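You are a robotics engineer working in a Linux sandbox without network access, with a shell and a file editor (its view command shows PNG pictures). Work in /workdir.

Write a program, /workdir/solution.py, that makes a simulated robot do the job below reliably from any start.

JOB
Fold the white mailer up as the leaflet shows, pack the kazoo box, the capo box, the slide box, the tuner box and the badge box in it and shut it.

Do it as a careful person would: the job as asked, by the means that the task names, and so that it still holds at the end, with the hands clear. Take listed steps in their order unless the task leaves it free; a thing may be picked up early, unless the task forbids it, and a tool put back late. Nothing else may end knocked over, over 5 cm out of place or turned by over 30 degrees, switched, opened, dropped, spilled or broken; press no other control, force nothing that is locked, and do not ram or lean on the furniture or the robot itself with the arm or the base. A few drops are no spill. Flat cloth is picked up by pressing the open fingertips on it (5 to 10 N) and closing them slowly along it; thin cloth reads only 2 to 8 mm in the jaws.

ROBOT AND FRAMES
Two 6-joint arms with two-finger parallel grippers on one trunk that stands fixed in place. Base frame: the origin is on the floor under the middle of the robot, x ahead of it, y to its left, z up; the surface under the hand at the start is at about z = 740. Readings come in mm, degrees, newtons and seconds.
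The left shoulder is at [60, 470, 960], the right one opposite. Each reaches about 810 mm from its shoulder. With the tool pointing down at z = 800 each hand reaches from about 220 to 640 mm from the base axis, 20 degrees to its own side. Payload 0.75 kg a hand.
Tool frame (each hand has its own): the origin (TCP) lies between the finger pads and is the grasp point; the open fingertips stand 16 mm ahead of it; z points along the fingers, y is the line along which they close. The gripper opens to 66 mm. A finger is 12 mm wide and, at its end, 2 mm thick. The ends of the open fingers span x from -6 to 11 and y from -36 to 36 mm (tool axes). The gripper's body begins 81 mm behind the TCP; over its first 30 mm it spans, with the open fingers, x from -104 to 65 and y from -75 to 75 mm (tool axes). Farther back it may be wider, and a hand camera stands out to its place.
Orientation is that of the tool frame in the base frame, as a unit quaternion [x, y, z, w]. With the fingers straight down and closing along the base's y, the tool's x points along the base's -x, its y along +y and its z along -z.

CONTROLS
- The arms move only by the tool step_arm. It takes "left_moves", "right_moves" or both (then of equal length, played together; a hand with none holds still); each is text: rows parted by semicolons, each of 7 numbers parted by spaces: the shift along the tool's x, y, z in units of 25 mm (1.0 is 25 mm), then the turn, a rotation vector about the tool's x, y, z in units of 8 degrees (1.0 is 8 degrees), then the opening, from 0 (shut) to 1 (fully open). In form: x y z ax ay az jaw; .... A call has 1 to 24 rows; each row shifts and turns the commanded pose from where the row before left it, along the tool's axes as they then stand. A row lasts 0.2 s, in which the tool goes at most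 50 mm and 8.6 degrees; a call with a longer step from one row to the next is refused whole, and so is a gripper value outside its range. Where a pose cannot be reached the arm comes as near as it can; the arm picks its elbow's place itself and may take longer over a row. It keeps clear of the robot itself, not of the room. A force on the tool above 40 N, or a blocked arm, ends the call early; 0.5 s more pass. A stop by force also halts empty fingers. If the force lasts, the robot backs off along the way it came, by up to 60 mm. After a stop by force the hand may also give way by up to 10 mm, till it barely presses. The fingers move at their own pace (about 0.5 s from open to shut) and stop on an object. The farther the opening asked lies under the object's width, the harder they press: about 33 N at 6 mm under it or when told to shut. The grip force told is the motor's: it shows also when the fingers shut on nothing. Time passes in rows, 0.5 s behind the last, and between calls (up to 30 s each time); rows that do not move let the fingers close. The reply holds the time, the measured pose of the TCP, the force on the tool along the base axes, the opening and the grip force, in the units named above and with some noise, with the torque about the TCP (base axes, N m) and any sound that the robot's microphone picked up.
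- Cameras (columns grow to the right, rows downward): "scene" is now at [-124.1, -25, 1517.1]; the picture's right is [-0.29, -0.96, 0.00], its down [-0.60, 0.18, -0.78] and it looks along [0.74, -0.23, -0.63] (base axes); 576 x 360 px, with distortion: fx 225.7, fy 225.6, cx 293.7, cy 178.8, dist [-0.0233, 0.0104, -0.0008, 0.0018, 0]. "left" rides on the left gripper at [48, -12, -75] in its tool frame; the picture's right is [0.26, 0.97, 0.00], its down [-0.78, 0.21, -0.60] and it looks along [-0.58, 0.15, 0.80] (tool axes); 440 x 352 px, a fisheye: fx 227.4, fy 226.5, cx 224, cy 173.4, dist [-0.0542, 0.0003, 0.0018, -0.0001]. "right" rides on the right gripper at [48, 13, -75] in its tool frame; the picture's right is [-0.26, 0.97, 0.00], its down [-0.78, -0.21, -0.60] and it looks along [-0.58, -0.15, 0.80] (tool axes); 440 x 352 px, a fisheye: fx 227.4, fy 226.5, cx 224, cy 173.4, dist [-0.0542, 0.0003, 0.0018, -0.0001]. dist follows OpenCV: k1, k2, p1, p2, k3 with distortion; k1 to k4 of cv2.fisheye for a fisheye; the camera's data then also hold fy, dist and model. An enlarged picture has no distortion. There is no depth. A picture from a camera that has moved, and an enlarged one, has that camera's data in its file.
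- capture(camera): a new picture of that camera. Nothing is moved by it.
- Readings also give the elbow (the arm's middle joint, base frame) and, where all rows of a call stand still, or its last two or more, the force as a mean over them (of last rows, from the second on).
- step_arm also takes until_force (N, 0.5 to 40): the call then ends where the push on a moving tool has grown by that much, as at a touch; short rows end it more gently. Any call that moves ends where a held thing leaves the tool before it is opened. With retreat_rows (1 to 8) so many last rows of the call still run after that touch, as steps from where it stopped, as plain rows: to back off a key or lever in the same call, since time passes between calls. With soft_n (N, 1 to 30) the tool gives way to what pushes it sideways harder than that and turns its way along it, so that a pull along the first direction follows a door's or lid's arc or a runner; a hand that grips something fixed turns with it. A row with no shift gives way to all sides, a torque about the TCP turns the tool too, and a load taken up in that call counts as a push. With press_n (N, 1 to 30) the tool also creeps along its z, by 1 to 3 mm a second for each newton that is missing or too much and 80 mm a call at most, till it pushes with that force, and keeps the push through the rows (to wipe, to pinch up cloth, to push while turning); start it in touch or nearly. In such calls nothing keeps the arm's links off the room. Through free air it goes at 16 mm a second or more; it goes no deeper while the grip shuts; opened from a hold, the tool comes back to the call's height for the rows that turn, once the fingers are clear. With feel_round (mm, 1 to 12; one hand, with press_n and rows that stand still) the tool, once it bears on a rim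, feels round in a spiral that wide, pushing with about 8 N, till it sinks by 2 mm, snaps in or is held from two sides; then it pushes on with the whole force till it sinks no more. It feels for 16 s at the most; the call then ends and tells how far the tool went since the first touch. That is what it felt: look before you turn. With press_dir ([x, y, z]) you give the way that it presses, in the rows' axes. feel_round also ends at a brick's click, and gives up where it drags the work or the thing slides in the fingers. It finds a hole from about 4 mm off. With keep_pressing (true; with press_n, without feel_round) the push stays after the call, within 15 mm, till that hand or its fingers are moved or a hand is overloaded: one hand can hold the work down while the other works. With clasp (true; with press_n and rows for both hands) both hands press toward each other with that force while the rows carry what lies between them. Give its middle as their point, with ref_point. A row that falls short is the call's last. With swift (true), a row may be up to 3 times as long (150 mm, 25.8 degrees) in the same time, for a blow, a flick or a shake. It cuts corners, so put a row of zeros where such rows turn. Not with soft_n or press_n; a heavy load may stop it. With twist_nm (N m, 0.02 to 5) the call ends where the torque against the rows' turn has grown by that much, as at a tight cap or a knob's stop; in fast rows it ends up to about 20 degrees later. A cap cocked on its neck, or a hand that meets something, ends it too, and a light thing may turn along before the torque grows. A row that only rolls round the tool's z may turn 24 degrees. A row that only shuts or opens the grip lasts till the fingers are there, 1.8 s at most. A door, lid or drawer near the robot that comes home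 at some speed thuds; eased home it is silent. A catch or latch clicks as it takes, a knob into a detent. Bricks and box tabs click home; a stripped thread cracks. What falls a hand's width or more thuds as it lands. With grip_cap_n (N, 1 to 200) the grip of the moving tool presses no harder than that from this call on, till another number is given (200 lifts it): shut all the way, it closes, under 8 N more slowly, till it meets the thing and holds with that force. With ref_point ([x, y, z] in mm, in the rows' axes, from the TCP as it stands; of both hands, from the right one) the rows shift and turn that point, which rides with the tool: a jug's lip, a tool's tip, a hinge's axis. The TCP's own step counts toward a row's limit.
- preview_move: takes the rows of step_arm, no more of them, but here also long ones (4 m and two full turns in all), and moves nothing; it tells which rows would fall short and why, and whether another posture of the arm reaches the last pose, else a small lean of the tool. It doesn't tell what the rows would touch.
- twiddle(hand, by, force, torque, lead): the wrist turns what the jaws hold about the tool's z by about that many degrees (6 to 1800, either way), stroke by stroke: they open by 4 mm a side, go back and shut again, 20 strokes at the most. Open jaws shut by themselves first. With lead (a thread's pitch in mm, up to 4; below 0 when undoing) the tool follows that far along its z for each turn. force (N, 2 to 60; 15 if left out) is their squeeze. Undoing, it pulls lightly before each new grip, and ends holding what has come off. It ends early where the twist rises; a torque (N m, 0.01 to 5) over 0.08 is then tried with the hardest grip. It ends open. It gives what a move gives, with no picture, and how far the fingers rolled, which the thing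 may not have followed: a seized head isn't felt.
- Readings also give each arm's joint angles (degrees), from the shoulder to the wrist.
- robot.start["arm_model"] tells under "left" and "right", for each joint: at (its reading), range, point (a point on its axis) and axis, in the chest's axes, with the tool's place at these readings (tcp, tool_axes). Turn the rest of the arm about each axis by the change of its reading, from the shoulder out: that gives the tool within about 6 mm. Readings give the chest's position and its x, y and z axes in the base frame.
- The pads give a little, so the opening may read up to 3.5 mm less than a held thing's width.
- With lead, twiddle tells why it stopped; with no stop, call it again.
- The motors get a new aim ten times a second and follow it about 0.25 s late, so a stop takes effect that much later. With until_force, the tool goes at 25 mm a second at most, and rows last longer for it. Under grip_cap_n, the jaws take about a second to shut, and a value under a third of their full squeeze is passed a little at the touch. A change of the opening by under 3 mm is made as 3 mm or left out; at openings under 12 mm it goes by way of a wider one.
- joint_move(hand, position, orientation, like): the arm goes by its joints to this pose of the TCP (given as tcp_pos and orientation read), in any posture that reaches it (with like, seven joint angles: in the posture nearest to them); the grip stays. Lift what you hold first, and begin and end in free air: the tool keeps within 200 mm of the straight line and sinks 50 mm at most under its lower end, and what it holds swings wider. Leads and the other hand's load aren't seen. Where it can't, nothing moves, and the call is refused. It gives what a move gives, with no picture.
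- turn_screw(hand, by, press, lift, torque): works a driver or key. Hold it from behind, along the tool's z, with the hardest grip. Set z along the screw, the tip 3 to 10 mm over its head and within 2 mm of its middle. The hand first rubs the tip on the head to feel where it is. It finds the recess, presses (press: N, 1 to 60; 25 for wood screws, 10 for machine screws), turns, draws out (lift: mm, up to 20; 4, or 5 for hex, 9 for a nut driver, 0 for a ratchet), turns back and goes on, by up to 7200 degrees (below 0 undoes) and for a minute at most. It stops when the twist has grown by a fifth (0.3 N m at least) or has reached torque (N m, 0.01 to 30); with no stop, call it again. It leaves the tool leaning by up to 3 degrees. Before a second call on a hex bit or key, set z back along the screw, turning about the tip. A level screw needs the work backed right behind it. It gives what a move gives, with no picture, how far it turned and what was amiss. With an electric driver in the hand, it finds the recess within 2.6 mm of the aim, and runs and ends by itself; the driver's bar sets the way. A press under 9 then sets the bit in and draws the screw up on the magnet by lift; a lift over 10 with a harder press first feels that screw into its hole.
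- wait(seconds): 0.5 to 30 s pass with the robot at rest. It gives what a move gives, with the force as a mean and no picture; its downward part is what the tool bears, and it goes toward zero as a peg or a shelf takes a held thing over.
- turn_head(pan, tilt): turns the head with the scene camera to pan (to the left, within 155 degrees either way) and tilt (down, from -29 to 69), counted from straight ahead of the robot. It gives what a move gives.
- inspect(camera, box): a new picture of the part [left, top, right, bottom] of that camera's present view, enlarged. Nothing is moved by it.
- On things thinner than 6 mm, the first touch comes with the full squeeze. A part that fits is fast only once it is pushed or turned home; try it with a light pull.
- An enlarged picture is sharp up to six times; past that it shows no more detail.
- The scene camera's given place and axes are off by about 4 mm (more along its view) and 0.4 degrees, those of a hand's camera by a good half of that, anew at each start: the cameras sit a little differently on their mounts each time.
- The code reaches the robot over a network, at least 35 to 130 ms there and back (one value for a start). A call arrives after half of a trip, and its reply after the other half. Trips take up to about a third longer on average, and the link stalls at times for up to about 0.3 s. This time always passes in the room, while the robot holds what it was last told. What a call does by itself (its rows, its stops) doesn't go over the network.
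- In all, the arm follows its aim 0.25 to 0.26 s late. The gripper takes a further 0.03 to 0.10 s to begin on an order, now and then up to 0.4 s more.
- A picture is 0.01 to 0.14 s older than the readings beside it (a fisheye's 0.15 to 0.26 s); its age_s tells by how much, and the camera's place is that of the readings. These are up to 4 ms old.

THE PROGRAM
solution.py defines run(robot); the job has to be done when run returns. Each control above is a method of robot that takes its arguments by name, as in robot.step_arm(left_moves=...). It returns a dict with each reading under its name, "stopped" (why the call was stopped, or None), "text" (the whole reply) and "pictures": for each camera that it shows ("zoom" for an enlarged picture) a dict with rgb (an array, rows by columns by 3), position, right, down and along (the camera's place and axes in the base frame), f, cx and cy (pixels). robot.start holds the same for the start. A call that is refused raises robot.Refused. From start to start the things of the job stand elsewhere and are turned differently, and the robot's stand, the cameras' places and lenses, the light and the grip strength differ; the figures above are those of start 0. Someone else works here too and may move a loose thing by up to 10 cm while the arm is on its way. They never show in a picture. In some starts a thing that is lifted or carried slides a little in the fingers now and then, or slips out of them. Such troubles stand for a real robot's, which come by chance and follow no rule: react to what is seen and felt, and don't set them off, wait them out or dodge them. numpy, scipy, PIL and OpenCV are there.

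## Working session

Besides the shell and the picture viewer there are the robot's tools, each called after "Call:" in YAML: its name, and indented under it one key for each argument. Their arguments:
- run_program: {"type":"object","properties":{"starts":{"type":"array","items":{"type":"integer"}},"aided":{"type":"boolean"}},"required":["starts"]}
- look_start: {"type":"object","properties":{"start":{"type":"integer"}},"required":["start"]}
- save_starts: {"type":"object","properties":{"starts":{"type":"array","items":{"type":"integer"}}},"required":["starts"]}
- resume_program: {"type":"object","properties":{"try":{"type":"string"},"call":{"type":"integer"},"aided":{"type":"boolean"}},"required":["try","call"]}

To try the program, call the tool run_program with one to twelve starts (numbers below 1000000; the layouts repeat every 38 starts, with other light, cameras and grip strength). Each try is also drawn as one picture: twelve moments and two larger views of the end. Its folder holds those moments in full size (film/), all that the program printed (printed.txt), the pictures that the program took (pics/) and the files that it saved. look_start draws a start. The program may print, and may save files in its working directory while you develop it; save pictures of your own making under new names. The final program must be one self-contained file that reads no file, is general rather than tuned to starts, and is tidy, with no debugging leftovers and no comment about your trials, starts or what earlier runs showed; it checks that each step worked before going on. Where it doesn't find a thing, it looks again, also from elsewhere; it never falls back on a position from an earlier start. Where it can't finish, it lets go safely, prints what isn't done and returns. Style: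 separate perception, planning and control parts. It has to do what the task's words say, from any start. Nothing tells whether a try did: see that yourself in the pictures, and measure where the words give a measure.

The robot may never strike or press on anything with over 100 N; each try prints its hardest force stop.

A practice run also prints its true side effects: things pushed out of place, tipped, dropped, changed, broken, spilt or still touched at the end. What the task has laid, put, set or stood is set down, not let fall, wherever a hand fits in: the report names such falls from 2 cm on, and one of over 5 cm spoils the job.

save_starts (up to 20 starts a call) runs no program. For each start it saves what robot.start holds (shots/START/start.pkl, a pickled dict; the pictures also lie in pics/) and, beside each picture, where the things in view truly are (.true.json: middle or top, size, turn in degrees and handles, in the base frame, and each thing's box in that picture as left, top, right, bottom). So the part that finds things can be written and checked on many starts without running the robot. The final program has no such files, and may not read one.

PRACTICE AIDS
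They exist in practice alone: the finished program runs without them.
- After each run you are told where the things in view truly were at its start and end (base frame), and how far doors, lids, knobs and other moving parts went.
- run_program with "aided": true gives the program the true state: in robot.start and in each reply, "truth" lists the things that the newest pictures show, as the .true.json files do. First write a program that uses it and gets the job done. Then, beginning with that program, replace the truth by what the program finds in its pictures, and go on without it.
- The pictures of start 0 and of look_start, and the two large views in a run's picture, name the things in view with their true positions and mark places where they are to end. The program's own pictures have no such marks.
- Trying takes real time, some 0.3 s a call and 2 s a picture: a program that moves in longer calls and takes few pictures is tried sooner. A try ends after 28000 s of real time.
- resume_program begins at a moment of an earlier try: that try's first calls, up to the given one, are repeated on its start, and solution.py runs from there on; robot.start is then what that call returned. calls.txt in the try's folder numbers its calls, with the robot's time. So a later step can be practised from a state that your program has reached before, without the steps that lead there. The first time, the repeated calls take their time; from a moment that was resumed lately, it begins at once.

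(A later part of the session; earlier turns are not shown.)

```bash
cd /workdir; ls src tools; wc -l src/*.py; cat src/g2_folding.py
```

```text
src:
a_geometry.py
b_arms.py
c_mailer.py
d1_pictures.py
d2_tracking.py
d3_boxes.py
e1_room.py
e2_strokes.py
e3_stations.py
e4_packing.py
f_control.py
g1_job.py
g2_folding.py
g3_packing.py
g4_run.py
z_dev.py
zz_exp.py

tools:
S.py
build.py
cal1.py
cal2.py
cal3.py
ck.py
col.py
data.py
dd.sh
dry.py
dry2.py
ed.py
fake.py
fin.py
flat.py
fr2.py
fr3.py
fr4.py
fr5.py
gap.py
geo.py
last.py
lib0.py
mksv.py
mont.py
o1.txt
o2.txt
plot.py
rect.py
res.npy
rub.py
sh.py
stat.py
stiff.py
summ.py
sv.pkl
t1.py
t10.py
t11.py
t12.py
t13.py
t14.py
t15.py
t16.py
t17.py
t18.py
t19.py
t2.py
t20.py
t21.py
t22.py
t23.py
t24.py
t25.py
t3.py
t4.py
t5.py
t6.py
t7.py
t8.py
t9.py
tb.py
top.py
tr.pkl
tr.py
tv.py
   146 src/a_geometry.py
   147 src/b_arms.py
   174 src/c_mailer.py
   319 src/d1_pictures.py
   294 src/d2_tracking.py
   121 src/d3_boxes.py
   128 src/e1_room.py
   475 src/e2_strokes.py
   215 src/e3_stations.py
   155 src/e4_packing.py
   190 src/f_control.py
   187 src/g1_job.py
   379 src/g2_folding.py
   171 src/g3_packing.py
    98 src/g4_run.py
   183 src/z_dev.py
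   231 src/zz_exp.py
  3613 total
# ======================================================================================================
# The job: folding and closing the mailer
# ======================================================================================================

class Folding(Workshop):
    """The steps that work on the card. Each ends with a look, and raises Setback if it achieved nothing."""

    def __init__(self, robot):
        super().__init__(robot)
        self.finished, self.latch_presses, self.lid_presses = set(), 0, 0

    def bound(self, stroke):
        return stroke.bind(self.kinematics(), self.room, self.mailer.pose)

    def confirm(self, name, at_least):
        if self.mailer.angles[name] < at_least:
            raise Setback(f'the {name} stands at {self.mailer.angles[name]:.0f} degrees only')

    # ---- moving the whole mailer

    def move_mailer(self, move):
        self.park(LEFT)
        (self.drag if isinstance(move.stroke, Drag) else self.carry)(move.stroke)
        self.expect(place=move.place, slack=25)
        self.look_well()

    def drag(self, stroke):
        rig, first, last = self.rig, stroke.stations[0], stroke.stations[-1]
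        self.reach(RIGHT, stroke.at(first, 80), 0)
        rig.line(RIGHT, stroke.at(first, 10))
        rig.settle(RIGHT)
        rig.line(RIGHT, stroke.at(first, 1), step=4)
        rig.bear(RIGHT, 9)
        rig.grip(RIGHT, 0, rows=2)
        rig.line(RIGHT, *[stroke.at(moved, 1) for moved in stroke.stations], step=6)
        rig.bear(RIGHT, 0)
        rig.line(RIGHT, stroke.at(last, 80))

    def take_wall(self, stroke, opening):
        self.reach(RIGHT, shift(z=65) @ stroke.at(), opening)
        self.rig.line(RIGHT, shift(z=30) @ stroke.at())
        self.rig.settle(RIGHT)
        self.rig.line(RIGHT, stroke.at(), step=8)
        self.rig.grip(RIGHT, 0, FULL_SQUEEZE, rows=6)

    def carry(self, stroke):
        rig = self.rig
        self.take_wall(stroke, 44)
        rig.line(RIGHT, *[stroke.at(moved=moved) for moved in stroke.stations], angle=3)
        rig.settle(RIGHT)
        rig.grip(RIGHT, 36)
        rig.line(RIGHT, shift(z=65) @ stroke.at(moved=stroke.stations[-1]))

    # ---- side walls, wings and tuck flap

    def fold(self, name):
        """One stroke of the straddling fingers, which leaves the panel some degrees higher."""
        rig, crease, angle = self.rig, CREASES[name], self.mailer.angles[name]
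        self.park(LEFT)
        stroke = self.bound(Straddle(crease, angle))
        press = self.land(stroke, 28 if stroke.flat else 23 if stroke.lifting else 19)
        if stroke.lifting:
            self.catch_edge(stroke, press, crease.squeeze)
        path = stroke.clear_path()
        with contextlib.suppress(Setback):
            rig.follow(RIGHT, [stroke.at(*step) for step in path], path[:, 1] - (12 if stroke.lifting else 1),
                       grip_cap_n=crease.squeeze if stroke.lifting else 30)
        for push in (0.5 * press, 2, 0):
            with contextlib.suppress(Setback):
                rig.bear(RIGHT, push, stroke.pad(FULL_OPENING))
                back = stroke.way_back(path, rig.goal(RIGHT), rig.opening(RIGHT))
                rig.follow(RIGHT, [stroke.at(*step) for step in back], back[:, 1])
                break
        rig.bear(RIGHT, 0)
        rig.line(RIGHT, stroke.at(5, z=6, back=2), stroke.at(5, z=100, back=4), opening=FULL_OPENING)
        self.expect({name: self.mailer.angles[name] + crease.gain(angle)})
        self.look_well()
        if name.startswith('far') and norm((rig.goal(RIGHT) - stroke.at())[:3, 3]) < 130:
            self.look_from_hand(name, angle)
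        self.confirm(name, min(angle + 2, crease.enough))

    def land(self, stroke, force):
        """Sets the fingers down astride the panel and pins the card with the inner one. Returns the push for that."""
        rig = self.rig
        lean, back = stroke.LANDING_LEAN if stroke.flat else 0, 0 if stroke.lifting else 10
        self.reach(RIGHT, stroke.at(lean, z=95, back=back), FULL_OPENING)
        rig.line(RIGHT, stroke.at(lean, z=stroke.edge(stroke.angle)[1] + (18 if stroke.flat else 12), back=back))
        rig.settle(RIGHT)
        if not stroke.lifting:
            rig.line(RIGHT, stroke.at(z=9, back=back), stroke.at(z=9), step=5)
        rig.line(RIGHT, shift(z=2.5) @ (stroke.on_outer_finger(lean) if stroke.flat else stroke.at()), step=4)
        rise, push = rig.touch_down(RIGHT, force, stroke.pad(FULL_OPENING))
        if abs(rise) > 8:
            raise Setback('the fingers did not come down where the table should be')
        stroke.base = shift(z=2.5 + rise) @ stroke.base
        return push

    def catch_edge(self, stroke, press, squeeze):
        """Closes the outer finger on the panel's edge.

        It can reach a flat panel only while it is off the table, but holds its edge only from right down on it.
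        """
        rig, levelled = self.rig, self.level(stroke) if stroke.flat else None
        rig.bear(RIGHT, press, stroke.pad(FULL_OPENING - 5), (7 if stroke.flat else 5) * stroke.inward())
        rig.grip(RIGHT, 45, GENTLE_SQUEEZE, rows=7)
        if stroke.flat:
            stroke.start_at(self.rub_down(stroke, *levelled))
        rig.grip(RIGHT, 45, squeeze, rows=2)

    def level(self, stroke):
        """Rocks the hand on its outer finger till the inner one bears and the outer one begins to rise.

        Returns the lean reached, and the height at which the outer finger stood on the table.
        """
        heights = []
        for lean in span(stroke.LANDING_LEAN, 3, 0.5):
            self.rig.follow(RIGHT, [stroke.on_outer_finger(lean)])
            inner, outer = stroke.pad_heights(self.rig.pose(RIGHT), FULL_OPENING)
            if len(heights) > 1 and outer > np.median(heights[-3:]) + 0.35 and inner - outer < CARD + 1.5:
                break
            heights.append(outer)
        return lean, np.median(heights[-3:])

    def rub_down(self, stroke, lean, table):
        """Slides the outer finger down the lightly held edge to the table. Returns the lean reached."""
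        rig = self.rig
        for _ in range(4):
            if stroke.pad_heights(rig.pose(RIGHT), rig.opening(RIGHT))[1] < table + 0.3:
                break
            lean -= 0.5
            rig.follow(RIGHT, [stroke.at(lean, stroke.path[0][1])], 45, grip_cap_n=3)
        return lean

    # ---- ears

    def fold_ear(self, name):
        rig = self.rig
        self.park(LEFT)
        stroke = self.bound(EarRoll(*name.split()[:2], self.mailer.angles))
        rest = rest_angle(stroke.OVERBEND)
        self.reach(RIGHT, stroke.at(stroke.angle, -55), 30)
        rig.line(RIGHT, stroke.at(stroke.angle, -14))
        rig.settle(RIGHT)
        rig.line(RIGHT, stroke.at(stroke.angle), step=8)
        rig.grip(RIGHT, 0, 15, rows=5)
        swing = np.r_[span(stroke.angle, stroke.OVERBEND, 4), span(stroke.OVERBEND, rest, 6)]
        rig.follow(RIGHT, [stroke.at(angle) for angle in swing])
        rig.grip(RIGHT, 24)
        rig.line(RIGHT, stroke.at(rest, -55), step=10)
        self.expect({name: rest - 6})
        self.look_well()
        self.confirm(name, EAR_FOLDED)

    # ---- the double front wall

    def roll_front_wall(self):
        rig = self.rig
        task = task_for('front wall', self.mailer.angles)
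        way = task.ways[task.way_merits(self.kinematics(), self.room, self.mailer.place[None]).argmax()]
        grip, roll, tuck = (self.bound(stroke) for stroke in way)
        self.travel(LEFT, roll.at(*roll.approach[0]), 0)
        self.take_wall(grip, 53)
        shares = np.linspace(0, 1, int(roll.tipping / 1.5) + 1)
        rig.follow(RIGHT, [grip.at(moved=roll.moved(share, 0)) for share in shares])
        rig.line(LEFT, *[roll.at(*step) for step in roll.approach[1:]])
        rig.settle(LEFT)
        for steps in (roll.approach[-1:] + roll.onset, roll.onset[-1:] + roll.lift):
            steps = roll.fine_steps(steps)
            rig.follow_both({LEFT: [roll.at(*step) for step in steps],
                             RIGHT: [grip.at(moved=roll.moved(*step[2:])) for step in steps]})
            rig.bear(RIGHT, 8)
        slid = roll.moved(0, 1)
        self.expect({'front wall': 80}, place_of(grip.base @ slid), 10)
        self.look()
        if self.mailer.angles['front wall'] < 30:
            raise Setback('the fingers did not get under the front wall')
        rig.line(RIGHT, grip.at(92, moved=slid @ shift(x=-4)), step=1.5, angle=1.5)
        with contextlib.suppress(Setback):
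            for (inward, down), steps in roll.turn_in:
                rig.bear(LEFT, down, sideways=inward * roll.inward())
                rig.line(LEFT, *[roll.at(*step) for step in steps], step=3)
        rig.bear(LEFT, 11)
        rig.grip(LEFT, 0, rows=1)
        rig.bear(RIGHT, 0)
        rig.grip(RIGHT, 46)
        rig.line(RIGHT, grip.at(92, -70, slid))
        self.expect({**AGENDA['front wall'], 'wall top': 72, 'inner wall': 20}, slack=10)
        self.look()
        self.tuck_in(tuck, [roll.at(*step) for step in roll.LEAVE])

    def tuck_in(self, stroke, way_out):
        """Takes the inner wall over from the left hand, which then leaves, and draws it against the front wall."""
        rig = self.rig
        stroke.rebase(self.mailer.pose)
        self.travel(RIGHT, stroke.at(*stroke.HOVER[0]), stroke.HOVER[0][3])
        self.expect(slack=12)
        self.look()
        self.confirm('front wall', 64)
        stroke.rebase(self.mailer.pose)
        rig.line(RIGHT, *[stroke.at(*step) for step in stroke.HOVER[1:]], step=10)
        rig.settle(RIGHT)
        rig.bear(RIGHT, 5)
        rig.follow(RIGHT, *stroke.path(stroke.LAND), grip_cap_n=FULL_SQUEEZE)
        rig.bear(LEFT, 0)
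        rig.line(LEFT, *way_out, step=10)
        rig.follow(RIGHT, *stroke.path(stroke.DRAW))
        rig.grip(RIGHT, 0, rows=4)
        rig.bear(RIGHT, 0)
        if not 4 < rig.opening(RIGHT) < 30:
            raise Setback('the inner wall has slipped away')
        for _ in range(4):
            if rig.clicks < TABS:
                self.enter_tabs(stroke)
        rig.line(RIGHT, stroke.astride(12, 14), opening=30)
        rig.line(RIGHT, stroke.astride(20, 14), opening=FULL_OPENING)
        rig.grip(RIGHT, FULL_OPENING, rows=2)
        rig.line(RIGHT, stroke.astride(20, 100))
        self.park(LEFT)
        self.expect(AGENDA['latch' if rig.clicks >= TABS else 'front wall'], slack=10)
        self.look_well()
        self.confirm('front wall', 80)

    def enter_tabs(self, stroke):
        """Leans the hand on the lightly held double wall, which rubs the inner wall's tabs down into their slots."""
        rig = self.rig
        rig.line(RIGHT, stroke.astride(12, 14), opening=30)
        rig.line(RIGHT, stroke.astride(10, 11), step=2)
        rig.settle(RIGHT)
        rig.grip(RIGHT, 0, FULL_SQUEEZE, rows=6)
        rig.follow(RIGHT, [stroke.wedged(lean) for lean in (0, 0, 0, *span(0, 20, 2))], grip_cap_n=8)

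    def latch(self):
        rig, stroke = self.rig, self.bound(TopPress())
        self.park(LEFT)
        self.reach(RIGHT, stroke.at(120), 0)
        rig.line(RIGHT, stroke.at(68))
        rig.settle(RIGHT)
        rig.line(RIGHT, stroke.at(58), step=3)
        rig.touch_down(RIGHT, 30, TIP)
        rig.grip(RIGHT, 0, rows=2)
        rig.bear(RIGHT, 0)
        rig.line(RIGHT, stroke.at(120))
        self.latch_presses += 1
        self.expect(slack=4)
        self.look_well()
        self.confirm('front wall', 80)

    # ---- back wall and lid

    def raise_back_wall(self):
        """With the tray held down, sets the back ears square and creases the back wall against them."""
        rig = self.rig
        clamp = self.bound(Clamp())
        self.park(RIGHT)
        self.reach(LEFT, clamp.at(-70, 30), 34)
        rig.line(LEFT, clamp.at(-12, 10))
        rig.settle(LEFT)
        rig.line(LEFT, clamp.at(20), step=6)
        rig.grip(LEFT, 0, FULL_SQUEEZE, rows=5)
        rig.bear(LEFT, 12)
        rig.grip(LEFT, 0, rows=2)
        self.expect(slack=5)
        self.look()
        for side in SIDES:
            if self.mailer.angles[f'{side} back ear'] < EAR_SQUARE:
                self.flatten_ear(side)
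        self.lift_lid()
        rig.bear(LEFT, 0)
        rig.grip(LEFT, 22)
        rig.line(LEFT, clamp.at(-25, 35), clamp.at(-40, 120))
        self.park(LEFT, RIGHT)
        self.expect(slack=5)
        self.look_well()
        self.confirm('back wall', BACK_WALL_CREASED)

    def flatten_ear(self, side):
        rig = self.rig
        stroke = self.bound(EarFlatten(side, self.mailer.angles[f'{side} back ear']))
        self.travel(RIGHT, stroke.at(stroke.angle - 16, 70), 0)
        rig.line(RIGHT, stroke.at(stroke.angle - 16), step=10)
        rig.settle(RIGHT)
        sweep = np.r_[span(stroke.angle - 10, stroke.OVERBEND, 8), span(stroke.OVERBEND, 85, 12)]
        rig.follow(RIGHT, [stroke.at(angle) for angle in sweep] + [stroke.at(85, up) for up in (10, 25, 45, 70)])
        self.expect({stroke.name: 90})

    def lift_lid(self):
        rig = self.rig
        stroke = self.bound(LidLift(self.mailer.angles))
        self.travel(RIGHT, stroke.at(stroke.start, -55), 34)
        rig.line(RIGHT, stroke.at(stroke.start, -12), step=10)
        rig.settle(RIGHT)
        rig.line(RIGHT, stroke.at(stroke.start), step=8)
        rig.grip(RIGHT, 0, 15, rows=5)
        for first, last in ((stroke.start, 45), (45, 80), (80, stroke.TOP)):
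            rig.follow(RIGHT, [stroke.at(angle) for angle in span(first, last, 2.5)])
            rig.settle(RIGHT, 1)
        rig.follow(RIGHT, [stroke.at(angle) for angle in span(stroke.TOP, stroke.RELEASE, 3)])
        rig.grip(RIGHT, 27)
        rig.line(RIGHT, stroke.at(stroke.RELEASE, -50), step=10)
        self.expect({'back wall': 30, 'lid': 0, 'flap': stroke.flap - 4})

    def close_lid(self):
        """Takes up the closing at the stage that the lid is found in."""
        push, tuck, angles = self.bound(LidPush()), self.bound(FlapTuck()), self.mailer.angles
        if angles['lid'] < LID_STUCK:
            self.swing_lid(push, tuck)
            self.tuck_flap(push, tuck)
        else:
            self.park(RIGHT)
            self.reach(LEFT, tuck.point(-150, 110), 0)
            if not self.mailer.flap_is_in():
                return self.reopen_lid(tuck)
        self.press_lid(tuck)

    def swing_lid(self, push, tuck):
        """Brings the lid most of the way over, and ends with the tray between the two hands."""
        rig = self.rig
        approach, sweep = push.plan(self.mailer.angles['back wall'], self.mailer.angles['lid'])
        self.travel(LEFT, tuck.point(-150, 110), 0)
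        self.reach(RIGHT, approach[0], 0)
        rig.line(LEFT, tuck.point(-108, 30), step=10)
        rig.settle(LEFT)
        rig.line(LEFT, tuck.point(-94, 30), step=4)
        rig.line(RIGHT, *approach[1:])
        rig.settle(RIGHT)
        self.expect({'back wall': 52, 'lid': 45}, slack=6)
        for part in sweep:
            rig.line(RIGHT, *part, step=8, angle=4)
            rig.settle(RIGHT, 1)
        openings = span(0, FULL_OPENING, 8)
        rig.follow(RIGHT, [push.at(*push.LOWER[-1], opening=opening) for opening in openings], openings)
        rig.line(RIGHT, *[shift(*back * push.base[:3, 1]) @ push.astride(60) for back in (5, -5)], step=4, angle=3)
        push.felt_at(rig.pose(RIGHT))
        tuck.felt_at(rig.pose(LEFT))
        rig.line(RIGHT, push.astride(60))
        self.expect({'back wall': 90, 'lid': 60}, slack=6)
        self.look()
        if self.mailer.lid_gap() > 39:
            raise Setback('the lid has not come over')

    def tuck_flap(self, push, tuck):
        rig, (lid, flap, distance) = self.rig, tuck.STEER[0]
        first = min(self.mailer.angles['flap'], 75) - 10
        rig.line(LEFT, tuck.point(-150, 50), tuck.at(lid, first, 70, 30), tuck.at(lid, first, distance, 12), step=10)
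        rig.settle(LEFT)
        rig.line(LEFT, *[tuck.at(lid, angle, distance) for angle in span(first, flap, 15)], step=3)
        rig.settle(LEFT, 1)
        self.expect({'back wall': 52, 'lid': 45}, slack=8)
        for step in tuck.STEER[1:]:
            rig.lines({RIGHT: push.astride(step[0] + 4), LEFT: tuck.at(*step)}, 2.5)
        rig.line(LEFT, tuck.point(-115, 85), tuck.point(-105, 112), step=10)

    def press_lid(self, tuck):
        """Presses the lid level, and again when the back wall is free: as that springs back, the lid rises."""
        rig, height = self.rig, LID_TOP - 0.5 - 3 * min(self.lid_presses, 3)
        self.lid_presses += 1
        rig.line(LEFT, tuck.point(-58, 108), step=10)
        rig.settle(LEFT, 1)
        for _ in range(2):
            rig.line(LEFT, tuck.point(-58, height), step=3)
            rig.grip(LEFT, 0, rows=2)
            rig.line(LEFT, tuck.point(-58, 80))
            if rig.goal(RIGHT)[2, 3] < TABLE + 120:
                rig.line(RIGHT, shift(z=70) @ rig.goal(RIGHT) @ shift(z=-12))
        rig.line(LEFT, tuck.point(-70, 130))
        self.park(LEFT, RIGHT)
        self.expect(AGENDA['lid'], slack=8)
        self.look_well()
        if not self.mailer.is_shut():
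            raise Setback('the lid is not shut')

    def reopen_lid(self, tuck):
        """Lifts the lid by a tuck flap that has stayed outside."""
        rig = self.rig
        rig.line(LEFT, tuck.point(-175, 45), tuck.point(-135, 24), tuck.point(-100, 24), step=8)
        rig.line(LEFT, tuck.point(-98, 90), tuck.point(-70, 150), tuck.point(-50, 175), tuck.point(-150, 175), step=6)
        self.park(LEFT)
        self.expect({'back wall': 52, 'lid': 48}, slack=15)
        self.look_well()
```

```bash
cd /workdir; cat src/g1_job.py src/g4_run.py src/f_control.py
```

```text
# ======================================================================================================
# The job: getting to know the scene, and moving about in it
# ======================================================================================================

class Workshop:
    """The robot together with all that is known of the scene."""
    HEAD_POSES = ((-12, 50), (-30, 55), (8, 55))
    CALIBRATION_VIEWS = 14

    def __init__(self, robot):
        self.rig = Rig(robot)
        self.room, self.survey = Room(), None
        self.scene, self.correction, self.white = None, np.eye(4), None
        self.mailer, self.doubt, self.boxes = None, Doubt(), {}

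    def kinematics(self):
        return {hand: arm.kinematics for hand, arm in self.rig.arms.items()}

    def zoom(self, points, border=8):
        """An enlarged scene picture that holds all the points."""
        pixels = self.scene.project(np.array(points))
        low, high = pixels.min(0) - border, pixels.max(0) + border
        half = np.minimum(max(*((high - low) / self.scene.size), 1 / 6), 1) * (self.scene.size - 1) / 2
        middle = np.clip((low + high) / 2, half, self.scene.size - 1 - half)
        return Shot(self.rig.picture('scene', np.r_[middle - half, middle + half]), self.correction)

    def obstacles(self, hand):
        """Points on the mailer, on the boxes and on the other arm."""
        other = self.rig.arms[OTHER[hand]]
        centres, radii = other.kinematics.spheres(other.goal, other.opening)
        skin = centres[:, None] + radii[:, None, None] * unit(grid(*[(-1, 0, 1)] * 3))
        card = [apply(self.mailer.pose, shell(self.mailer.angles))] if self.mailer else []
        return np.vstack([skin.reshape(-1, 3), *card, *(box.skin() for box in self.boxes.values())])

    def travel(self, hand, pose, opening=None, load=0):
        """Takes a hand through free air to a pose; load is how far what it holds stands out."""
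        arm = self.rig.arms[hand]
        goal = arm.kinematics.joints(pose)
        if joint_leeway(goal) < -5:
            raise Setback(f'the {hand} hand cannot reach its next pose')
        width = max(self.rig.opening(hand), opening or 0)
        path = plan_travel(arm.kinematics, self.room, arm.goal, goal, width, self.obstacles(hand), load)
        arm.trim, arm.push = np.zeros(6), np.zeros(3)
        self.rig.play({hand: path}, None if opening is None else {hand: opening})

    def reach(self, hand, pose, opening):
        """Travels to a pose over the mailer, and after a long way makes sure that it still lies there."""
        distance, before = norm((self.rig.goal(hand) - pose)[:3, 3]), self.mailer.pose
        self.travel(hand, pose, opening)
        if distance > 80:
            self.look()
            drift = self.mailer.pose @ inverse(before)
            if norm((drift @ pose - pose)[:3, 3]) > 4 or norm(turn_vector(drift)) > 2:
                raise Setback('the mailer has been moved')

    def let_go(self):
        """Opens the hands, draws them out of whatever they are in, and parks them."""
        rig = self.rig
        for hand in SIDE:
            pose = rig.goal(hand)
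            if apply(pose, TIP)[2] < TABLE + 75:
                with contextlib.suppress(Setback):
                    rig.bear(hand, 0)
                    rig.grip(hand, FULL_OPENING if rig.opening(hand) > 1 else 0, rows=4)
                    rig.line(hand, shift(z=25) @ pose @ shift(z=-60), step=8)
        for hand in SIDE:
            with contextlib.suppress(Setback):
                self.park(hand)

    def park(self, *hands):
        for hand in hands:
            if norm((self.rig.goal(hand) - PARKED[hand])[:3, 3]) > 40:
                self.travel(hand, PARKED[hand])

    def draw_back(self):
        """Takes the hands up and toward the trunk, as nothing is known yet of what stands ahead."""
        for hand in SIDE:
            self.rig.anchor(hand)
            pose = self.rig.goal(hand)
            with contextlib.suppress(Setback):
                self.rig.line(hand, shift(290 - pose[0, 3], -60 * SIDE[hand], 30) @ pose, step=30)

    def look_around(self):
        """Finds the blank, the table and what stands on it."""
        self.park(RIGHT, LEFT)
        for pan, tilt in self.HEAD_POSES:
            self.rig.call('turn_head', pan=pan, tilt=tilt)
            self.rig.call('wait', seconds=1)
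            self.correction = np.eye(4)
            self.scene = Shot(self.rig.picture('scene'))
            place, fit = find_blank(self.scene)
            if fit < 0.35:
                continue
            place, self.correction, share = level_scene_camera(self.zoom(apply(lying(place), BLANK_RIM)), place)
            if share > 0.5:
                break
        else:
            raise Setback('the flat mailer was not found')
        self.scene = Shot(self.scene.picture, self.correction)
        self.mailer = Mailer(place)
        self.white = card_white(self.scene, self.mailer)
        overview = self.zoom(grid((200, 900), (-950, 500), [TABLE]).tolist() + [[1000, -200, 1050]], 0)
        self.survey = survey_table(overview, self.mailer.pose)
        self.room = Room(self.survey)

    def calibrate(self, hand):
        """Learns where an arm's tool really is, from views of the flat blank. Tells whether that worked."""
        rig, arm, blank = self.rig, self.rig.arms[hand], self.mailer
        mount = inverse(read_pose(rig.robot.start, hand)) @ stated_pose(rig.robot.start['pictures'][hand])
        calibration = ArmCalibration(hand, blank)
        for q in plan_calibration(arm.kinematics, self.room, blank.pose, mount, self.CALIBRATION_VIEWS):
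            with contextlib.suppress(Setback):
                self.travel(hand, arm.kinematics.pose(q), FULL_OPENING)
                rig.call('wait', seconds=0.5)
                shot = Shot(rig.picture(hand))
                calibration.add(shot, rig.joints(hand), inverse(read_pose(rig.reply, hand)) @ shot.pose)
        self.park(hand)
        self.look()
        if apart(self.mailer.place, blank.place) > 5 or not calibration.is_sound():
            return False
        arm.kinematics, arm.camera_seat = calibration.kinematics, nudge(calibration.x[9:15])
        arm.camera_white = calibration.white()
        return True

    def prepare(self):
        self.look_around()
        for hand in (RIGHT, LEFT):
            if not any(self.calibrate(hand) for _ in range(3)):
                raise GiveUp(f'the {hand} arm could not be calibrated')

    def expect(self, angles=None, place=None, slack=12, vague=False):
        """Notes what an action should have done to the mailer, for the next look to check."""
        self.doubt.note(self.mailer, angles or {}, slack, vague)
        self.mailer = Mailer(self.mailer.place if place is None else place, {**self.mailer.angles, **(angles or {})})

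    def view(self, shot):
        """A scene picture prepared for fitting, with the robot masked."""
        parts = [arm.kinematics.silhouette(self.rig.joints(hand), self.rig.opening(hand))
                 for hand, arm in self.rig.arms.items()]
        return CardView(shot, self.white, [np.concatenate(each) for each in zip(*parts)])

    def hand_view(self, hand, of_card=False):
        """A picture from a hand's camera prepared for fitting, with the fingers masked."""
        shot, arm = self.rig.hand_shot(hand), self.rig.arms[hand]
        fingers = finger_spheres(self.rig.opening(hand))
        return CardView(shot, card_white(shot, self.mailer) if of_card else arm.camera_white,
                        (apply(self.rig.pose(hand), fingers[:, :3]), fingers[:, 3] + 8))

    def mailer_shots(self, mailer):
        """A picture of the tray and one of the lid, wide enough for panels that have not gone where they should."""
        states = [{**mailer.angles, **changes} for changes in
                  ({}, self.doubt.former, {name: mailer.angles[name] / 2 for name in self.doubt.former})]
        parts = [[name for name in PANELS if ('back wall' in lineage(name)) == of_lid] for of_lid in (False, True)]
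        return [self.zoom(np.vstack([apply(mailer.pose @ folded(name, angles), FACE_SAMPLES[name])
                                     for name in names for angles in states]), 4) for names in parts]

    def look(self):
        """Updates the mailer from pictures. Tells whether they showed well what has been worked on."""
        fit = MailerFit(self.mailer, self.doubt, LATCHED if self.rig.clicks >= TABS else ())
        fit.solve([self.view(shot) for shot in self.mailer_shots(fit.mailer)])
        found = fit.found()
        if not found:
            fit.search(self.view(self.zoom(apply(self.mailer.pose, shell(self.mailer.angles, rims_only=True)), 26)))
        if not found or not fit.framed():
            fit.solve([self.view(shot) for shot in self.mailer_shots(fit.mailer)])
        if not fit.found():
            raise Setback('the mailer is not to be seen')
        self.mailer, clear = fit.mailer, fit.clear()
        self.doubt = Doubt(former={} if clear else self.doubt.former)
        return clear

    def look_well(self):
        """Looks with empty hands, which get out of the way if they hide too much."""
        with contextlib.suppress(Setback):
            if self.look():
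                return
        self.park(LEFT, RIGHT)
        self.look()
        self.doubt = Doubt()

    def look_from_hand(self, name, former):
        """Measures one hinge from above, for a panel whose edge rises along the head's line of sight."""
        fit = MailerFit(self.mailer, Doubt(former={name: former}), set(NAMES) - {name})
        fit.solve_angles(self.hand_view(RIGHT, of_card=True))
        fits, seen, _ = (values[NAMES.index(name)] for values in fit.support())
        if fits > 0.3 and seen > 40:
            self.mailer = Mailer(self.mailer.place, fit.mailer.angles)
# ======================================================================================================
# The job: what comes next, and what to do when it goes wrong
# ======================================================================================================

class Job(Packer):
    """Works through the agenda, always going by what the pictures show to be done."""
    MOST_SETBACKS, MOST_ROUNDS = 7, 160

    def __init__(self, robot):
        super().__init__(robot)
        self.planner, self.setbacks, self.moves = None, 0, 0

    def is_done(self, step):
        angles, rolled = self.mailer.angles, self.mailer.angles['front wall'] > 80
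        if step in ('front wall', 'latch'):
            return self.rig.clicks >= TABS or rolled and (step == 'front wall' or self.latch_presses >= 3)
        if step == 'packing':
            return len(self.packed) == len(ITEMS)
        if step == 'lid':
            return self.mailer.is_shut()
        if step == 'back wall':
            return angles[step] >= BACK_WALL_CREASED or angles['lid'] > LID_CREASED
        if step in LID_PARTS and angles['back wall'] > 10 or step not in LID_PARTS and rolled:
            return True
        return angles[step] >= (CREASES[step].enough if step in CREASES else EAR_FOLDED) - 9 * (step in self.finished)

    def open_steps(self):
        steps = [step for step in AGENDA if not self.is_done(step)]
        self.finished = set(AGENDA) - set(steps)
        return steps

    def left_undone(self):
        loose = ' and the '.join(item.name for item in ITEMS if item.name not in self.packed)
        return [f'packing the {loose}' if step == 'packing' else step for step in AGENDA if step not in self.finished]

    def take_step(self, steps):
        """Does the next step, or brings the mailer to a place where it can be done."""
        choices = [step for step in steps if STAGE.get(step, step) == STAGE.get(steps[0], steps[0])]
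        self.room = self.planner.room(steps[0])
        step, move = self.planner.choose(choices, self.mailer, self.moves)
        self.moves = self.moves + 1 if move else 0
        if move:
            return self.move_mailer(move)
        attempt = step, self.mailer.place
        try:
            self.do(step)
        except Setback:
            self.planner.failures.append(attempt)
            raise
        self.setbacks = 0

    def do(self, step):
        if step in CREASES:
            self.fold(step)
        elif step.endswith('ear'):
            self.fold_ear(step)
        else:
            {'front wall': self.roll_front_wall, 'latch': self.latch, 'back wall': self.raise_back_wall,
             'packing': self.pack_next, 'lid': self.close_lid}[step]()

    def recover(self):
        """Lets go and looks at everything anew."""
        self.let_go()
        self.expect(slack=15, vague=True)
        self.look_well()

    def carry_out(self):
        self.draw_back()
        troubled = False
        for _ in range(self.MOST_ROUNDS):
            try:
                if not self.planner:
                    self.prepare()
                    self.planner = StationPlanner(self.kinematics(), self.survey)
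                elif troubled:
                    self.recover()
                steps, troubled = self.open_steps(), False
                if not steps:
                    return
                self.take_step(steps)
            except Setback as setback:
                print(f'Setback: {setback}.')
                self.setbacks, troubled = self.setbacks + 1, True
                if self.setbacks > self.MOST_SETBACKS:
                    raise GiveUp('one attempt after the other has failed') from setback
        raise GiveUp('too many attempts')


def run(robot):
    job = Job(robot)
    try:
        job.carry_out()
        print('The mailer is folded, packed and shut.')
        if job.rig.clicks < TABS:
            print('The tabs of the front wall were pressed, but not heard to click home.')
    except (GiveUp, *NOTHING_TO_FIT) as reason:
        print(f'Stopping: {reason}. Not done: {", ".join(job.left_undone())}.')
    job.let_go()
# ======================================================================================================
# Control: moving the soft arms
# ======================================================================================================

class Arm:
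    """What an arm is meant to do, and the command that makes its soft joints do it."""

    def __init__(self, hand, reply):
        self.hand = hand
        self.kinematics, self.camera_seat, self.camera_white = Kinematics(hand), np.eye(4), None
        self.opening = FULL_OPENING
        self.push, self.push_at = np.zeros(3), TIP
        self.rest_at(read_joints(reply, hand))
        self.sent = self.command(self.goal)

    def rest_at(self, q):
        self.goal, self.heading, self.trim = q, np.zeros(6), np.zeros(6)

    def command(self, q):
        """Leads the wanted posture by the joints' sag and dead band, and by the give that makes the push."""
        point = apply(tool_pose(self.hand, q), self.push_at)
        give = SAG * gravity_torques(self.hand, q) - joint_torques(self.hand, q, point, self.push) / STIFFNESS
        return q - give + self.heading * (DEAD_BAND + DEAD_BAND_PER_LOAD * np.abs(give)) + self.trim

    def advance(self, q):
        self.heading = np.clip(self.heading + (q - self.goal) / 0.12, -1, 1)
        self.goal = q
        return self.command(q)

    def rows_needed(self, command):
        step = inverse(tool_pose(self.hand, self.sent)) @ tool_pose(self.hand, command)
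        return int(max(norm(step[:3, 3]) / 46, norm(turn_vector(step)) / 8)) + 1

    def row(self, command, opening):
        step = inverse(tool_pose(self.hand, self.sent)) @ tool_pose(self.hand, command)
        self.sent, self.opening = command, float(np.clip(opening, 0, FULL_OPENING))
        return ' '.join(f'{v:.5f}' for v in (*step[:3, 3] / 25, *turn_vector(step) / 8, self.opening / FULL_OPENING))


class Rig:
    """The robot, moved in true poses."""
    ROWS_PER_CALL = 24

    def __init__(self, robot):
        self.robot, self.reply = robot, robot.start
        self.arms = {hand: Arm(hand, robot.start) for hand in SIDE}
        self.clicks = 0

    def call(self, name, **arguments):
        try:
            reply = getattr(self.robot, name)(**arguments)
        except self.robot.Refused as refusal:
            raise Setback(f'{name} was refused: {refusal}') from refusal
        if 'left_tcp_pos' in reply:
            self.reply = reply
        self.clicks += str(reply.get('heard') or '').count('click')
        return reply

    def picture(self, camera, box=None):
        if box is None:
            return self.call('capture', camera=camera)['pictures'][camera]
        return self.call('inspect', camera=camera, box=[int(v) for v in box])['pictures']['zoom']

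    def hand_shot(self, hand):
        """A picture from a hand's camera, with the camera's pose as calibrated."""
        shot = Shot(self.picture(hand))
        shot.pose = self.pose(hand) @ inverse(read_pose(self.reply, hand)) @ shot.pose @ self.arms[hand].camera_seat
        return shot

    def joints(self, hand):
        return read_joints(self.reply, hand)

    def pose(self, hand):
        return self.arms[hand].kinematics.pose(self.joints(hand))

    def goal(self, hand):
        return self.arms[hand].kinematics.pose(self.arms[hand].goal)

    def opening(self, hand):
        return self.reply[hand + '_opening']

    def anchor(self, hand):
        """Makes the robot's commanded pose known again, after a stop has changed it."""
        arm = self.arms[hand]
        arm.push = np.zeros(3)
        arm.rest_at(self.joints(hand))
        arm.sent = arm.command(arm.goal)
        pose = tool_pose(hand, arm.sent)
        try:
            self.call('joint_move', hand=hand, position=pose[:3, 3].tolist(), like=np.insert(arm.sent, 2, 0).tolist(),
                      orientation=Rotation.from_matrix(pose[:3, :3]).as_quat().tolist())
        except Setback:
            arm.sent = arm.goal

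    def play(self, paths, openings=None, **options):
        """Plays joint paths of one or both hands together; openings gives each hand's at every step."""
        count = max(len(path) for path in paths.values())
        paths = {hand: list(path) + [path[-1]] * (count - len(path)) for hand, path in paths.items()}
        openings = {hand: np.broadcast_to((openings or {}).get(hand, self.arms[hand].opening), count) for hand in paths}
        for hand, path in paths.items():
            jump = np.abs(np.diff([self.arms[hand].goal, *path], axis=0)).max()
            if not (joint_leeway(np.array(path)) > -8).all() or jump > 90:
                raise Setback(f'the {hand} arm cannot follow the path')
        rows, steps = {hand: [] for hand in paths}, []
        for i in range(count):
            moves = {hand: (self.arms[hand].sent, self.arms[hand].advance(path[i])) for hand, path in paths.items()}
            parts = max(self.arms[hand].rows_needed(end) for hand, (_, end) in moves.items())
            for hand, (start, end) in moves.items():
                rows[hand] += [self.arms[hand].row(q, openings[hand][i])
                               for q in np.linspace(start, end, parts + 1)[1:]]
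            steps += [i] * parts
        for first in range(0, len(steps), self.ROWS_PER_CALL):
            moves = {hand + '_moves': ';'.join(rows[hand][first:first + self.ROWS_PER_CALL]) for hand in paths}
            reply = self.call('step_arm', **moves, **options)
            trouble = reply['stopped'] or ('out of reach' in reply['text'] and 'out of reach')
            if not trouble:
                continue
            pushes = {hand: self.arms[hand].push for hand in paths}
            for hand in paths:
                self.anchor(hand)
            if 'left the tool' not in trouble:
                raise Setback(trouble[:90])
            row = re.search(r'row (\d+)', trouble)
            done = min(steps[min(first + (int(row.group(1)) if row else 1), len(steps) - 1)], count - 1)
            for hand in paths:
                self.arms[hand].push = pushes[hand]
            return self.play({hand: path[done:] for hand, path in paths.items()},
                             {hand: values[done:] for hand, values in openings.items()}, **options)

    def follow(self, hand, poses, opening=None, **options):
        """One row for each pose."""
        self.play({hand: self.arms[hand].kinematics.joints(np.array(poses))},
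                  None if opening is None else {hand: opening}, **options)

    def follow_both(self, poses):
        self.play({hand: self.arms[hand].kinematics.joints(np.array(poses[hand])) for hand in poses})

    def line(self, hand, *goals, step=12, angle=6, opening=None):
        """Straight lines through the goals, at most step mm and angle degrees a row."""
        self.follow(hand, glide(self.goal(hand), goals, step, angle), opening)

    def lines(self, goals, step):
        """Both hands along straight lines, leaving and arriving together."""
        count = max(len(glide(self.goal(hand), [goal], step)) for hand, goal in goals.items())
        paths = {}
        for hand, goal in goals.items():
            arm = self.arms[hand]
            paths[hand] = np.linspace(arm.goal, arm.kinematics.joints(goal), count + 1)[1:]
        self.play(paths)

    def grip(self, hand, opening, force=None, rows=3):
        cap = {} if force is None else {'grip_cap_n': force}
        self.play({hand: [self.arms[hand].goal] * rows}, {hand: opening}, **cap)

    def bear(self, hand, force, at=TIP, sideways=0):
        """From the next move on, the hand presses down with this force."""
        self.arms[hand].push, self.arms[hand].push_at = sideways - force * Z, at

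    def touch_down(self, hand, force, at):
        """Presses down till the motors tell of this force, and takes the height reached for the goal.

        Returns how far that lies above the former goal, and the push that keeps up the force there.
        """
        arm, push = self.arms[hand], 0.0
        for _ in range(7):
            lack = force - self.reply[hand + '_contact_force'][2]
            if lack < 2.5:
                break
            push += min(0.8 * lack, 11)
            self.bear(hand, push, at)
            self.play({hand: [arm.goal]})
        tips = [fingertip(side, self.opening(hand)) for side in (1, -1)]
        rise = apply(self.pose(hand), tips)[:, 2].min() - apply(self.goal(hand), tips)[:, 2].min()
        arm.goal = arm.kinematics.joints(shift(z=rise) @ self.goal(hand))
        push = np.clip(push + rise / compliance(hand, arm.goal, at), force - 9, force + 1)
        self.bear(hand, push, at)
        return rise, push

    def settle(self, hand, tries=2):
        """Corrects what the joints still lack of their goal."""
        arm = self.arms[hand]
        for _ in range(tries):
            miss = inverse(self.goal(hand)) @ self.pose(hand)
            if norm(apply(miss, TIP) - TIP) < 1.2 and norm(turn_vector(miss)) < 0.6:
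                return
            lack = arm.goal - self.joints(hand)
            lack[np.abs(lack) < 0.06] = 0
            arm.trim = arm.trim + 0.7 * lack * (lack * arm.heading > 0.9 * np.abs(lack))
            arm.heading = np.where(lack != 0, np.sign(lack), arm.heading)
            self.play({hand: [arm.goal]})
```

```bash
cd /workdir; sed -n 1,215p src/e2_strokes.py
```

```text
# ======================================================================================================
# Planning: the strokes of the hands, in the mailer's frame
# ======================================================================================================

AMPLE = 12.0        # leeway beyond which a place or variant is no better
LID_CREASED = 20


def leaning(angle, toward):
    """A finger direction that is turned from straight down toward a level direction."""
    return toward * sind(angle) - Z * cosd(angle)


class Stroke:
    """One hand's way of doing one thing to the mailer. It has variants, of which the first are preferred."""
    hand, variants = RIGHT, [1, -1]
    base, variant, arm = np.eye(4), None, None

    def keys(self):
        """Poses that outline the stroke."""
        raise NotImplementedError

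    def merits(self, arms, room, poses):
        """The leeway of each variant for each pose of the mailer."""
        self.base, paths = np.eye(4), []
        for self.variant in self.variants:
            paths.append(self.keys())
        paths = np.array(paths)
        grazing = apply(paths, HAND_CORNERS)[..., 2].min((1, 2)) < 2
        leeway = in_batches(lambda some: ease(arms[self.hand], room, some[:, None, None] @ paths), poses, 200)
        return np.minimum(leeway, AMPLE) - 100 * grazing - 0.4 * np.arange(len(paths)) / 2

    def bind(self, arms, room, pose):
        """Picks the best variant, and from now on gives poses in the base frame."""
        merits = self.merits(arms, room, pose[None])[0]
        self.base, self.variant, self.arm = pose, self.variants[merits.argmax()], arms[self.hand]
        return self


class Straddle(Stroke):
    """One finger pins the card inside a hinge while the other takes the panel by its edge and folds it.

    A low panel is lifted by leaning the hand with the edge stuck to the outer finger; a steep one is pushed over.
    The path is a list of (lean, opening). In a section across the hinge, u runs inward from it.
    """
    variants = [(sign, roll) for roll in (0, 8, -8, 16, -16, 24, -24) for sign in (1, -1)]
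    FLAT, STEEP, LANDING_LEAN = 7, 43, -6.5

    def __init__(self, crease, angle):
        self.hinge, self.length, self.angle = hinge_frame(crease.panel), crease.length, angle
        self.flat, self.lifting = angle < self.FLAT, angle < self.STEEP
        if self.flat:
            self.variants = self.variants[:6]
        self.pin = min(64 + self.edge(angle)[0], self.length + 9)
        if self.lifting:
            self.pin = min(self.pin - 2.5, 14)
            self.path = self.lifting_path(33 if self.flat else 52)
        else:
            self.path = self.pushing_path(crease.overbend)

    def edge(self, angle, face=-1):
        """The section point of the panel's free edge, on its outer (-1) or inner (1) face."""
        return np.array([-self.length * cosd(angle) + face * CARD / 2 * sind(angle),
                         CARD / 2 + self.length * sind(angle) + face * CARD / 2 * cosd(angle)])

    def lifting_path(self, last_lean):
        lean = np.arange(0, last_lean + 0.1, 1.5)
        height = max(self.length * sind(self.angle) - CARD, 0)
        u, z = self.pin + height * sind(lean), CARD / 2 + height * cosd(lean)
        along = z * sind(lean) - u * cosd(lean)
        opening = np.sqrt(np.maximum(along ** 2 - u ** 2 - z ** 2 + self.length ** 2, 0)) - along - 0.087 * height
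        return list(zip(lean, np.minimum(opening, FULL_OPENING)))

    def pushing_path(self, last_angle):
        path, pin, radius = [], np.array([self.pin, CARD]), min(0.62 * self.length, 0.75 * self.pin)

        def from_finger(point, lean):
            return (point - pin) @ [-cosd(lean), sind(lean)], (point - pin) @ [sind(lean), cosd(lean)]

        def gap(angle, lean):
            across, up = from_finger(self.edge(angle, 1), lean)
            return across + 0.087 * up

        for angle in np.arange(self.angle, last_angle + 0.1, 3.0):
            outward = -np.array([sind(angle), cosd(angle)])
            touch = np.array([-radius * cosd(angle), CARD / 2 + radius * sind(angle)]) + CARD / 2 * outward - pin
            lean = np.clip(min((angle - max(self.angle, 60)) * 0.8, atand(touch[1], -touch[0])), 0, 46)
            while angle > 120 and gap(angle, lean) < 2 and lean < 46:
                lean += 0.5
            if angle > 120 and gap(angle, lean) < 0:
                break
            across, up = from_finger(self.edge(angle), lean)
            opening = across - 0.087 * max(up, 0) if angle - lean < 95 else (
                (CARD / 2 - outward @ [self.pin, CARD / 2]) / (outward @ [-cosd(lean), sind(lean)]))
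            path.append((lean, min(opening, FULL_OPENING)))
        return path

    def pad(self, opening):
        """The part of the inner finger that bears on the card."""
        sign, roll = self.variant
        return fingertip(sign, opening) - 6 * np.sign(roll) * X

    def pad_heights(self, pose, opening):
        """Of the inner and of the outer finger."""
        return apply(pose, self.pad(opening) * [[1, 1, 1], [1, -1, 1]])[:, 2]

    def at(self, lean=0.0, opening=FULL_OPENING, z=1.0, back=0.0):
        sign, roll = self.variant
        R = pointing(np.zeros(3), leaning(lean, -X), sign * X)[:3, :3] @ spin(1, roll)
        return self.base @ self.hinge @ frame(R, np.array([self.pin - back, 0, z]) - R @ self.pad(opening))

    def inward(self):
        return (self.base @ self.hinge)[:3, 0]

    def on_outer_finger(self, lean):
        return self.at(lean, z=max(-2 - FULL_OPENING * sind(lean), 1))

    def start_at(self, lean):
        """Makes the path begin at the lean at which both fingers were felt to bear."""
        self.path = [(a + lean + 1.5, opening) for a, opening in self.path]

    def clear_path(self):
        """The path, as far as the arm can follow it and the gripper's body stays off the table."""
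        poses = np.array([self.at(*step) for step in self.path])
        clear = apply(poses, HAND_CORNERS)[..., 2].min(1) > TABLE + 5
        clear &= joint_leeway(joint_path(self.arm, poses)) > -1
        clear[:4] = True
        path = np.array(self.path)[np.logical_and.accumulate(clear)]
        return path if self.lifting else self.gradual([(0, FULL_OPENING), *path])

    def way_back(self, path, pose, opening):
        """From where the hand has got to on the path, to the open hand nearly upright."""
        lean = atand(-self.inward() @ pose[:3, 2], -pose[2, 2])
        if self.lifting:
            steps = [(lean, d) for d in np.arange(min(opening, 65), FULL_OPENING, 3)]
            steps += [(a, FULL_OPENING) for a in np.arange(lean, 5, -5)]
        else:
            steps = [(lean, opening)] + [(a, d) for a, d in path[::-2] if d > opening]
        return self.gradual([(min(a, 45 + d / 8), d) for a, d in steps + [(steps[-1][0], FULL_OPENING)]])

    @staticmethod
    def gradual(steps):
        """More steps where the jaws would move faster than the arm can make up for."""
        pieces = [np.linspace(a, b, int(abs(a[1] - b[1]) / 3.5) + 2)[1:] for a, b in zip(steps, steps[1:])]
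        return np.vstack([steps[0], *pieces])

    def merits(self, arms, room, poses):
        """Close to the shoulder the joints' friction takes up much of the push that a flat panel needs."""
        reach = norm((poses @ self.hinge)[:, :2, 3] - SHOULDER[RIGHT][:2])[:, None]
        return np.minimum(super().merits(arms, room, poses), (reach - 240) / 10 if self.flat else AMPLE)

    def keys(self):
        steps = [step for step in self.path if step[0] < 47]
        first = self.LANDING_LEAN if self.flat else 0
        some = [steps[i] for i in (len(steps) // 3, 2 * len(steps) // 3, -1)]
        return [self.at(first, z=85), self.at(first, z=4)] + [self.at(*step) for step in some]


class EarRoll(Stroke):
    """Pinches an ear from above and swings it far in, past where it is to rest."""
    OVERBEND, RADIUS, DEPTH, WALL = 158, 42, 13, 83

    def __init__(self, side, end, angles):
        self.name, self.wall = f'{side} {end} ear', f'{side} wall'
        self.side, self.end = SIDES[side], -1 if end == 'front' else 1
        self.angle = angles[self.name]
        held = np.array([self.side * (156.8 - self.DEPTH / 2), self.end * (EAR_Y + self.RADIUS), CARD / 2])
        assumed = {**angles, self.wall: self.WALL}
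        drawn = apply(folded(self.name, angles), held) - apply(folded(self.name, assumed), held)
        self.drawn = shift(*drawn[:2])

    def at(self, angle, depth=DEPTH):
        point = np.array([self.side * (156.8 - depth), self.end * (EAR_Y + self.RADIUS), CARD / 2])
        return (self.base @ self.drawn @ folded(self.name, {self.wall: self.WALL, self.name: angle})
                @ pointing(point, -self.side * X, self.variant * Z))

    def keys(self):
        return [self.at(self.angle, -50)] + [self.at(a) for a in np.linspace(self.angle, self.OVERBEND, 5)]


class WallGrip(Stroke):
    """Pinches a side wall from above, to hold or to move the whole mailer."""
    variants = [(sign, lean) for lean in (0, 15, -15, 30, -30) for sign in (1, -1)]
    DEPTH = 23

    def __init__(self, side, y, angle, stations, last_angle=None):
        self.name, self.side, self.y, self.angle = f'{side} wall', SIDES[side], y, angle
        self.stations, self.last_angle = stations, last_angle or angle

    def at(self, angle=None, depth=DEPTH, moved=np.eye(4)):
        sign, lean = self.variant
        point = np.array([self.side * (SIDE_X + SIDE_LENGTH - depth), self.y, CARD / 2])
        return (self.base @ moved @ folded(self.name, {self.name: self.angle if angle is None else angle})
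                @ pointing(point, -self.side * X * cosd(lean) - Y * sind(lean), sign * Z))

    def keeps_off(self, card):
        """Drops the variants in which the hand's body would touch the card, and tells whether any are left."""
        clear = []
        for self.variant in self.variants:
            if (card.query(apply(self.at(), HAND_SPHERES[:, :3]))[0] > HAND_SPHERES[:, 3]).all():
                clear.append(self.variant)
        self.variants = clear
        return bool(clear)

    def keys(self):
        last = self.at(self.last_angle, moved=self.stations[-1])
        return [shift(z=65) @ self.at(), *(self.at(moved=moved) for moved in self.stations), last, shift(z=65) @ last]


class Drag(Stroke):
    """Slides the flat blank with shut fingertips pressed on its base."""
    variants = [(heading, lean) for lean in (0, 25, -25) for heading in (0, 90, 180, 270)]

    def __init__(self, stations):
        self.stations = stations
```

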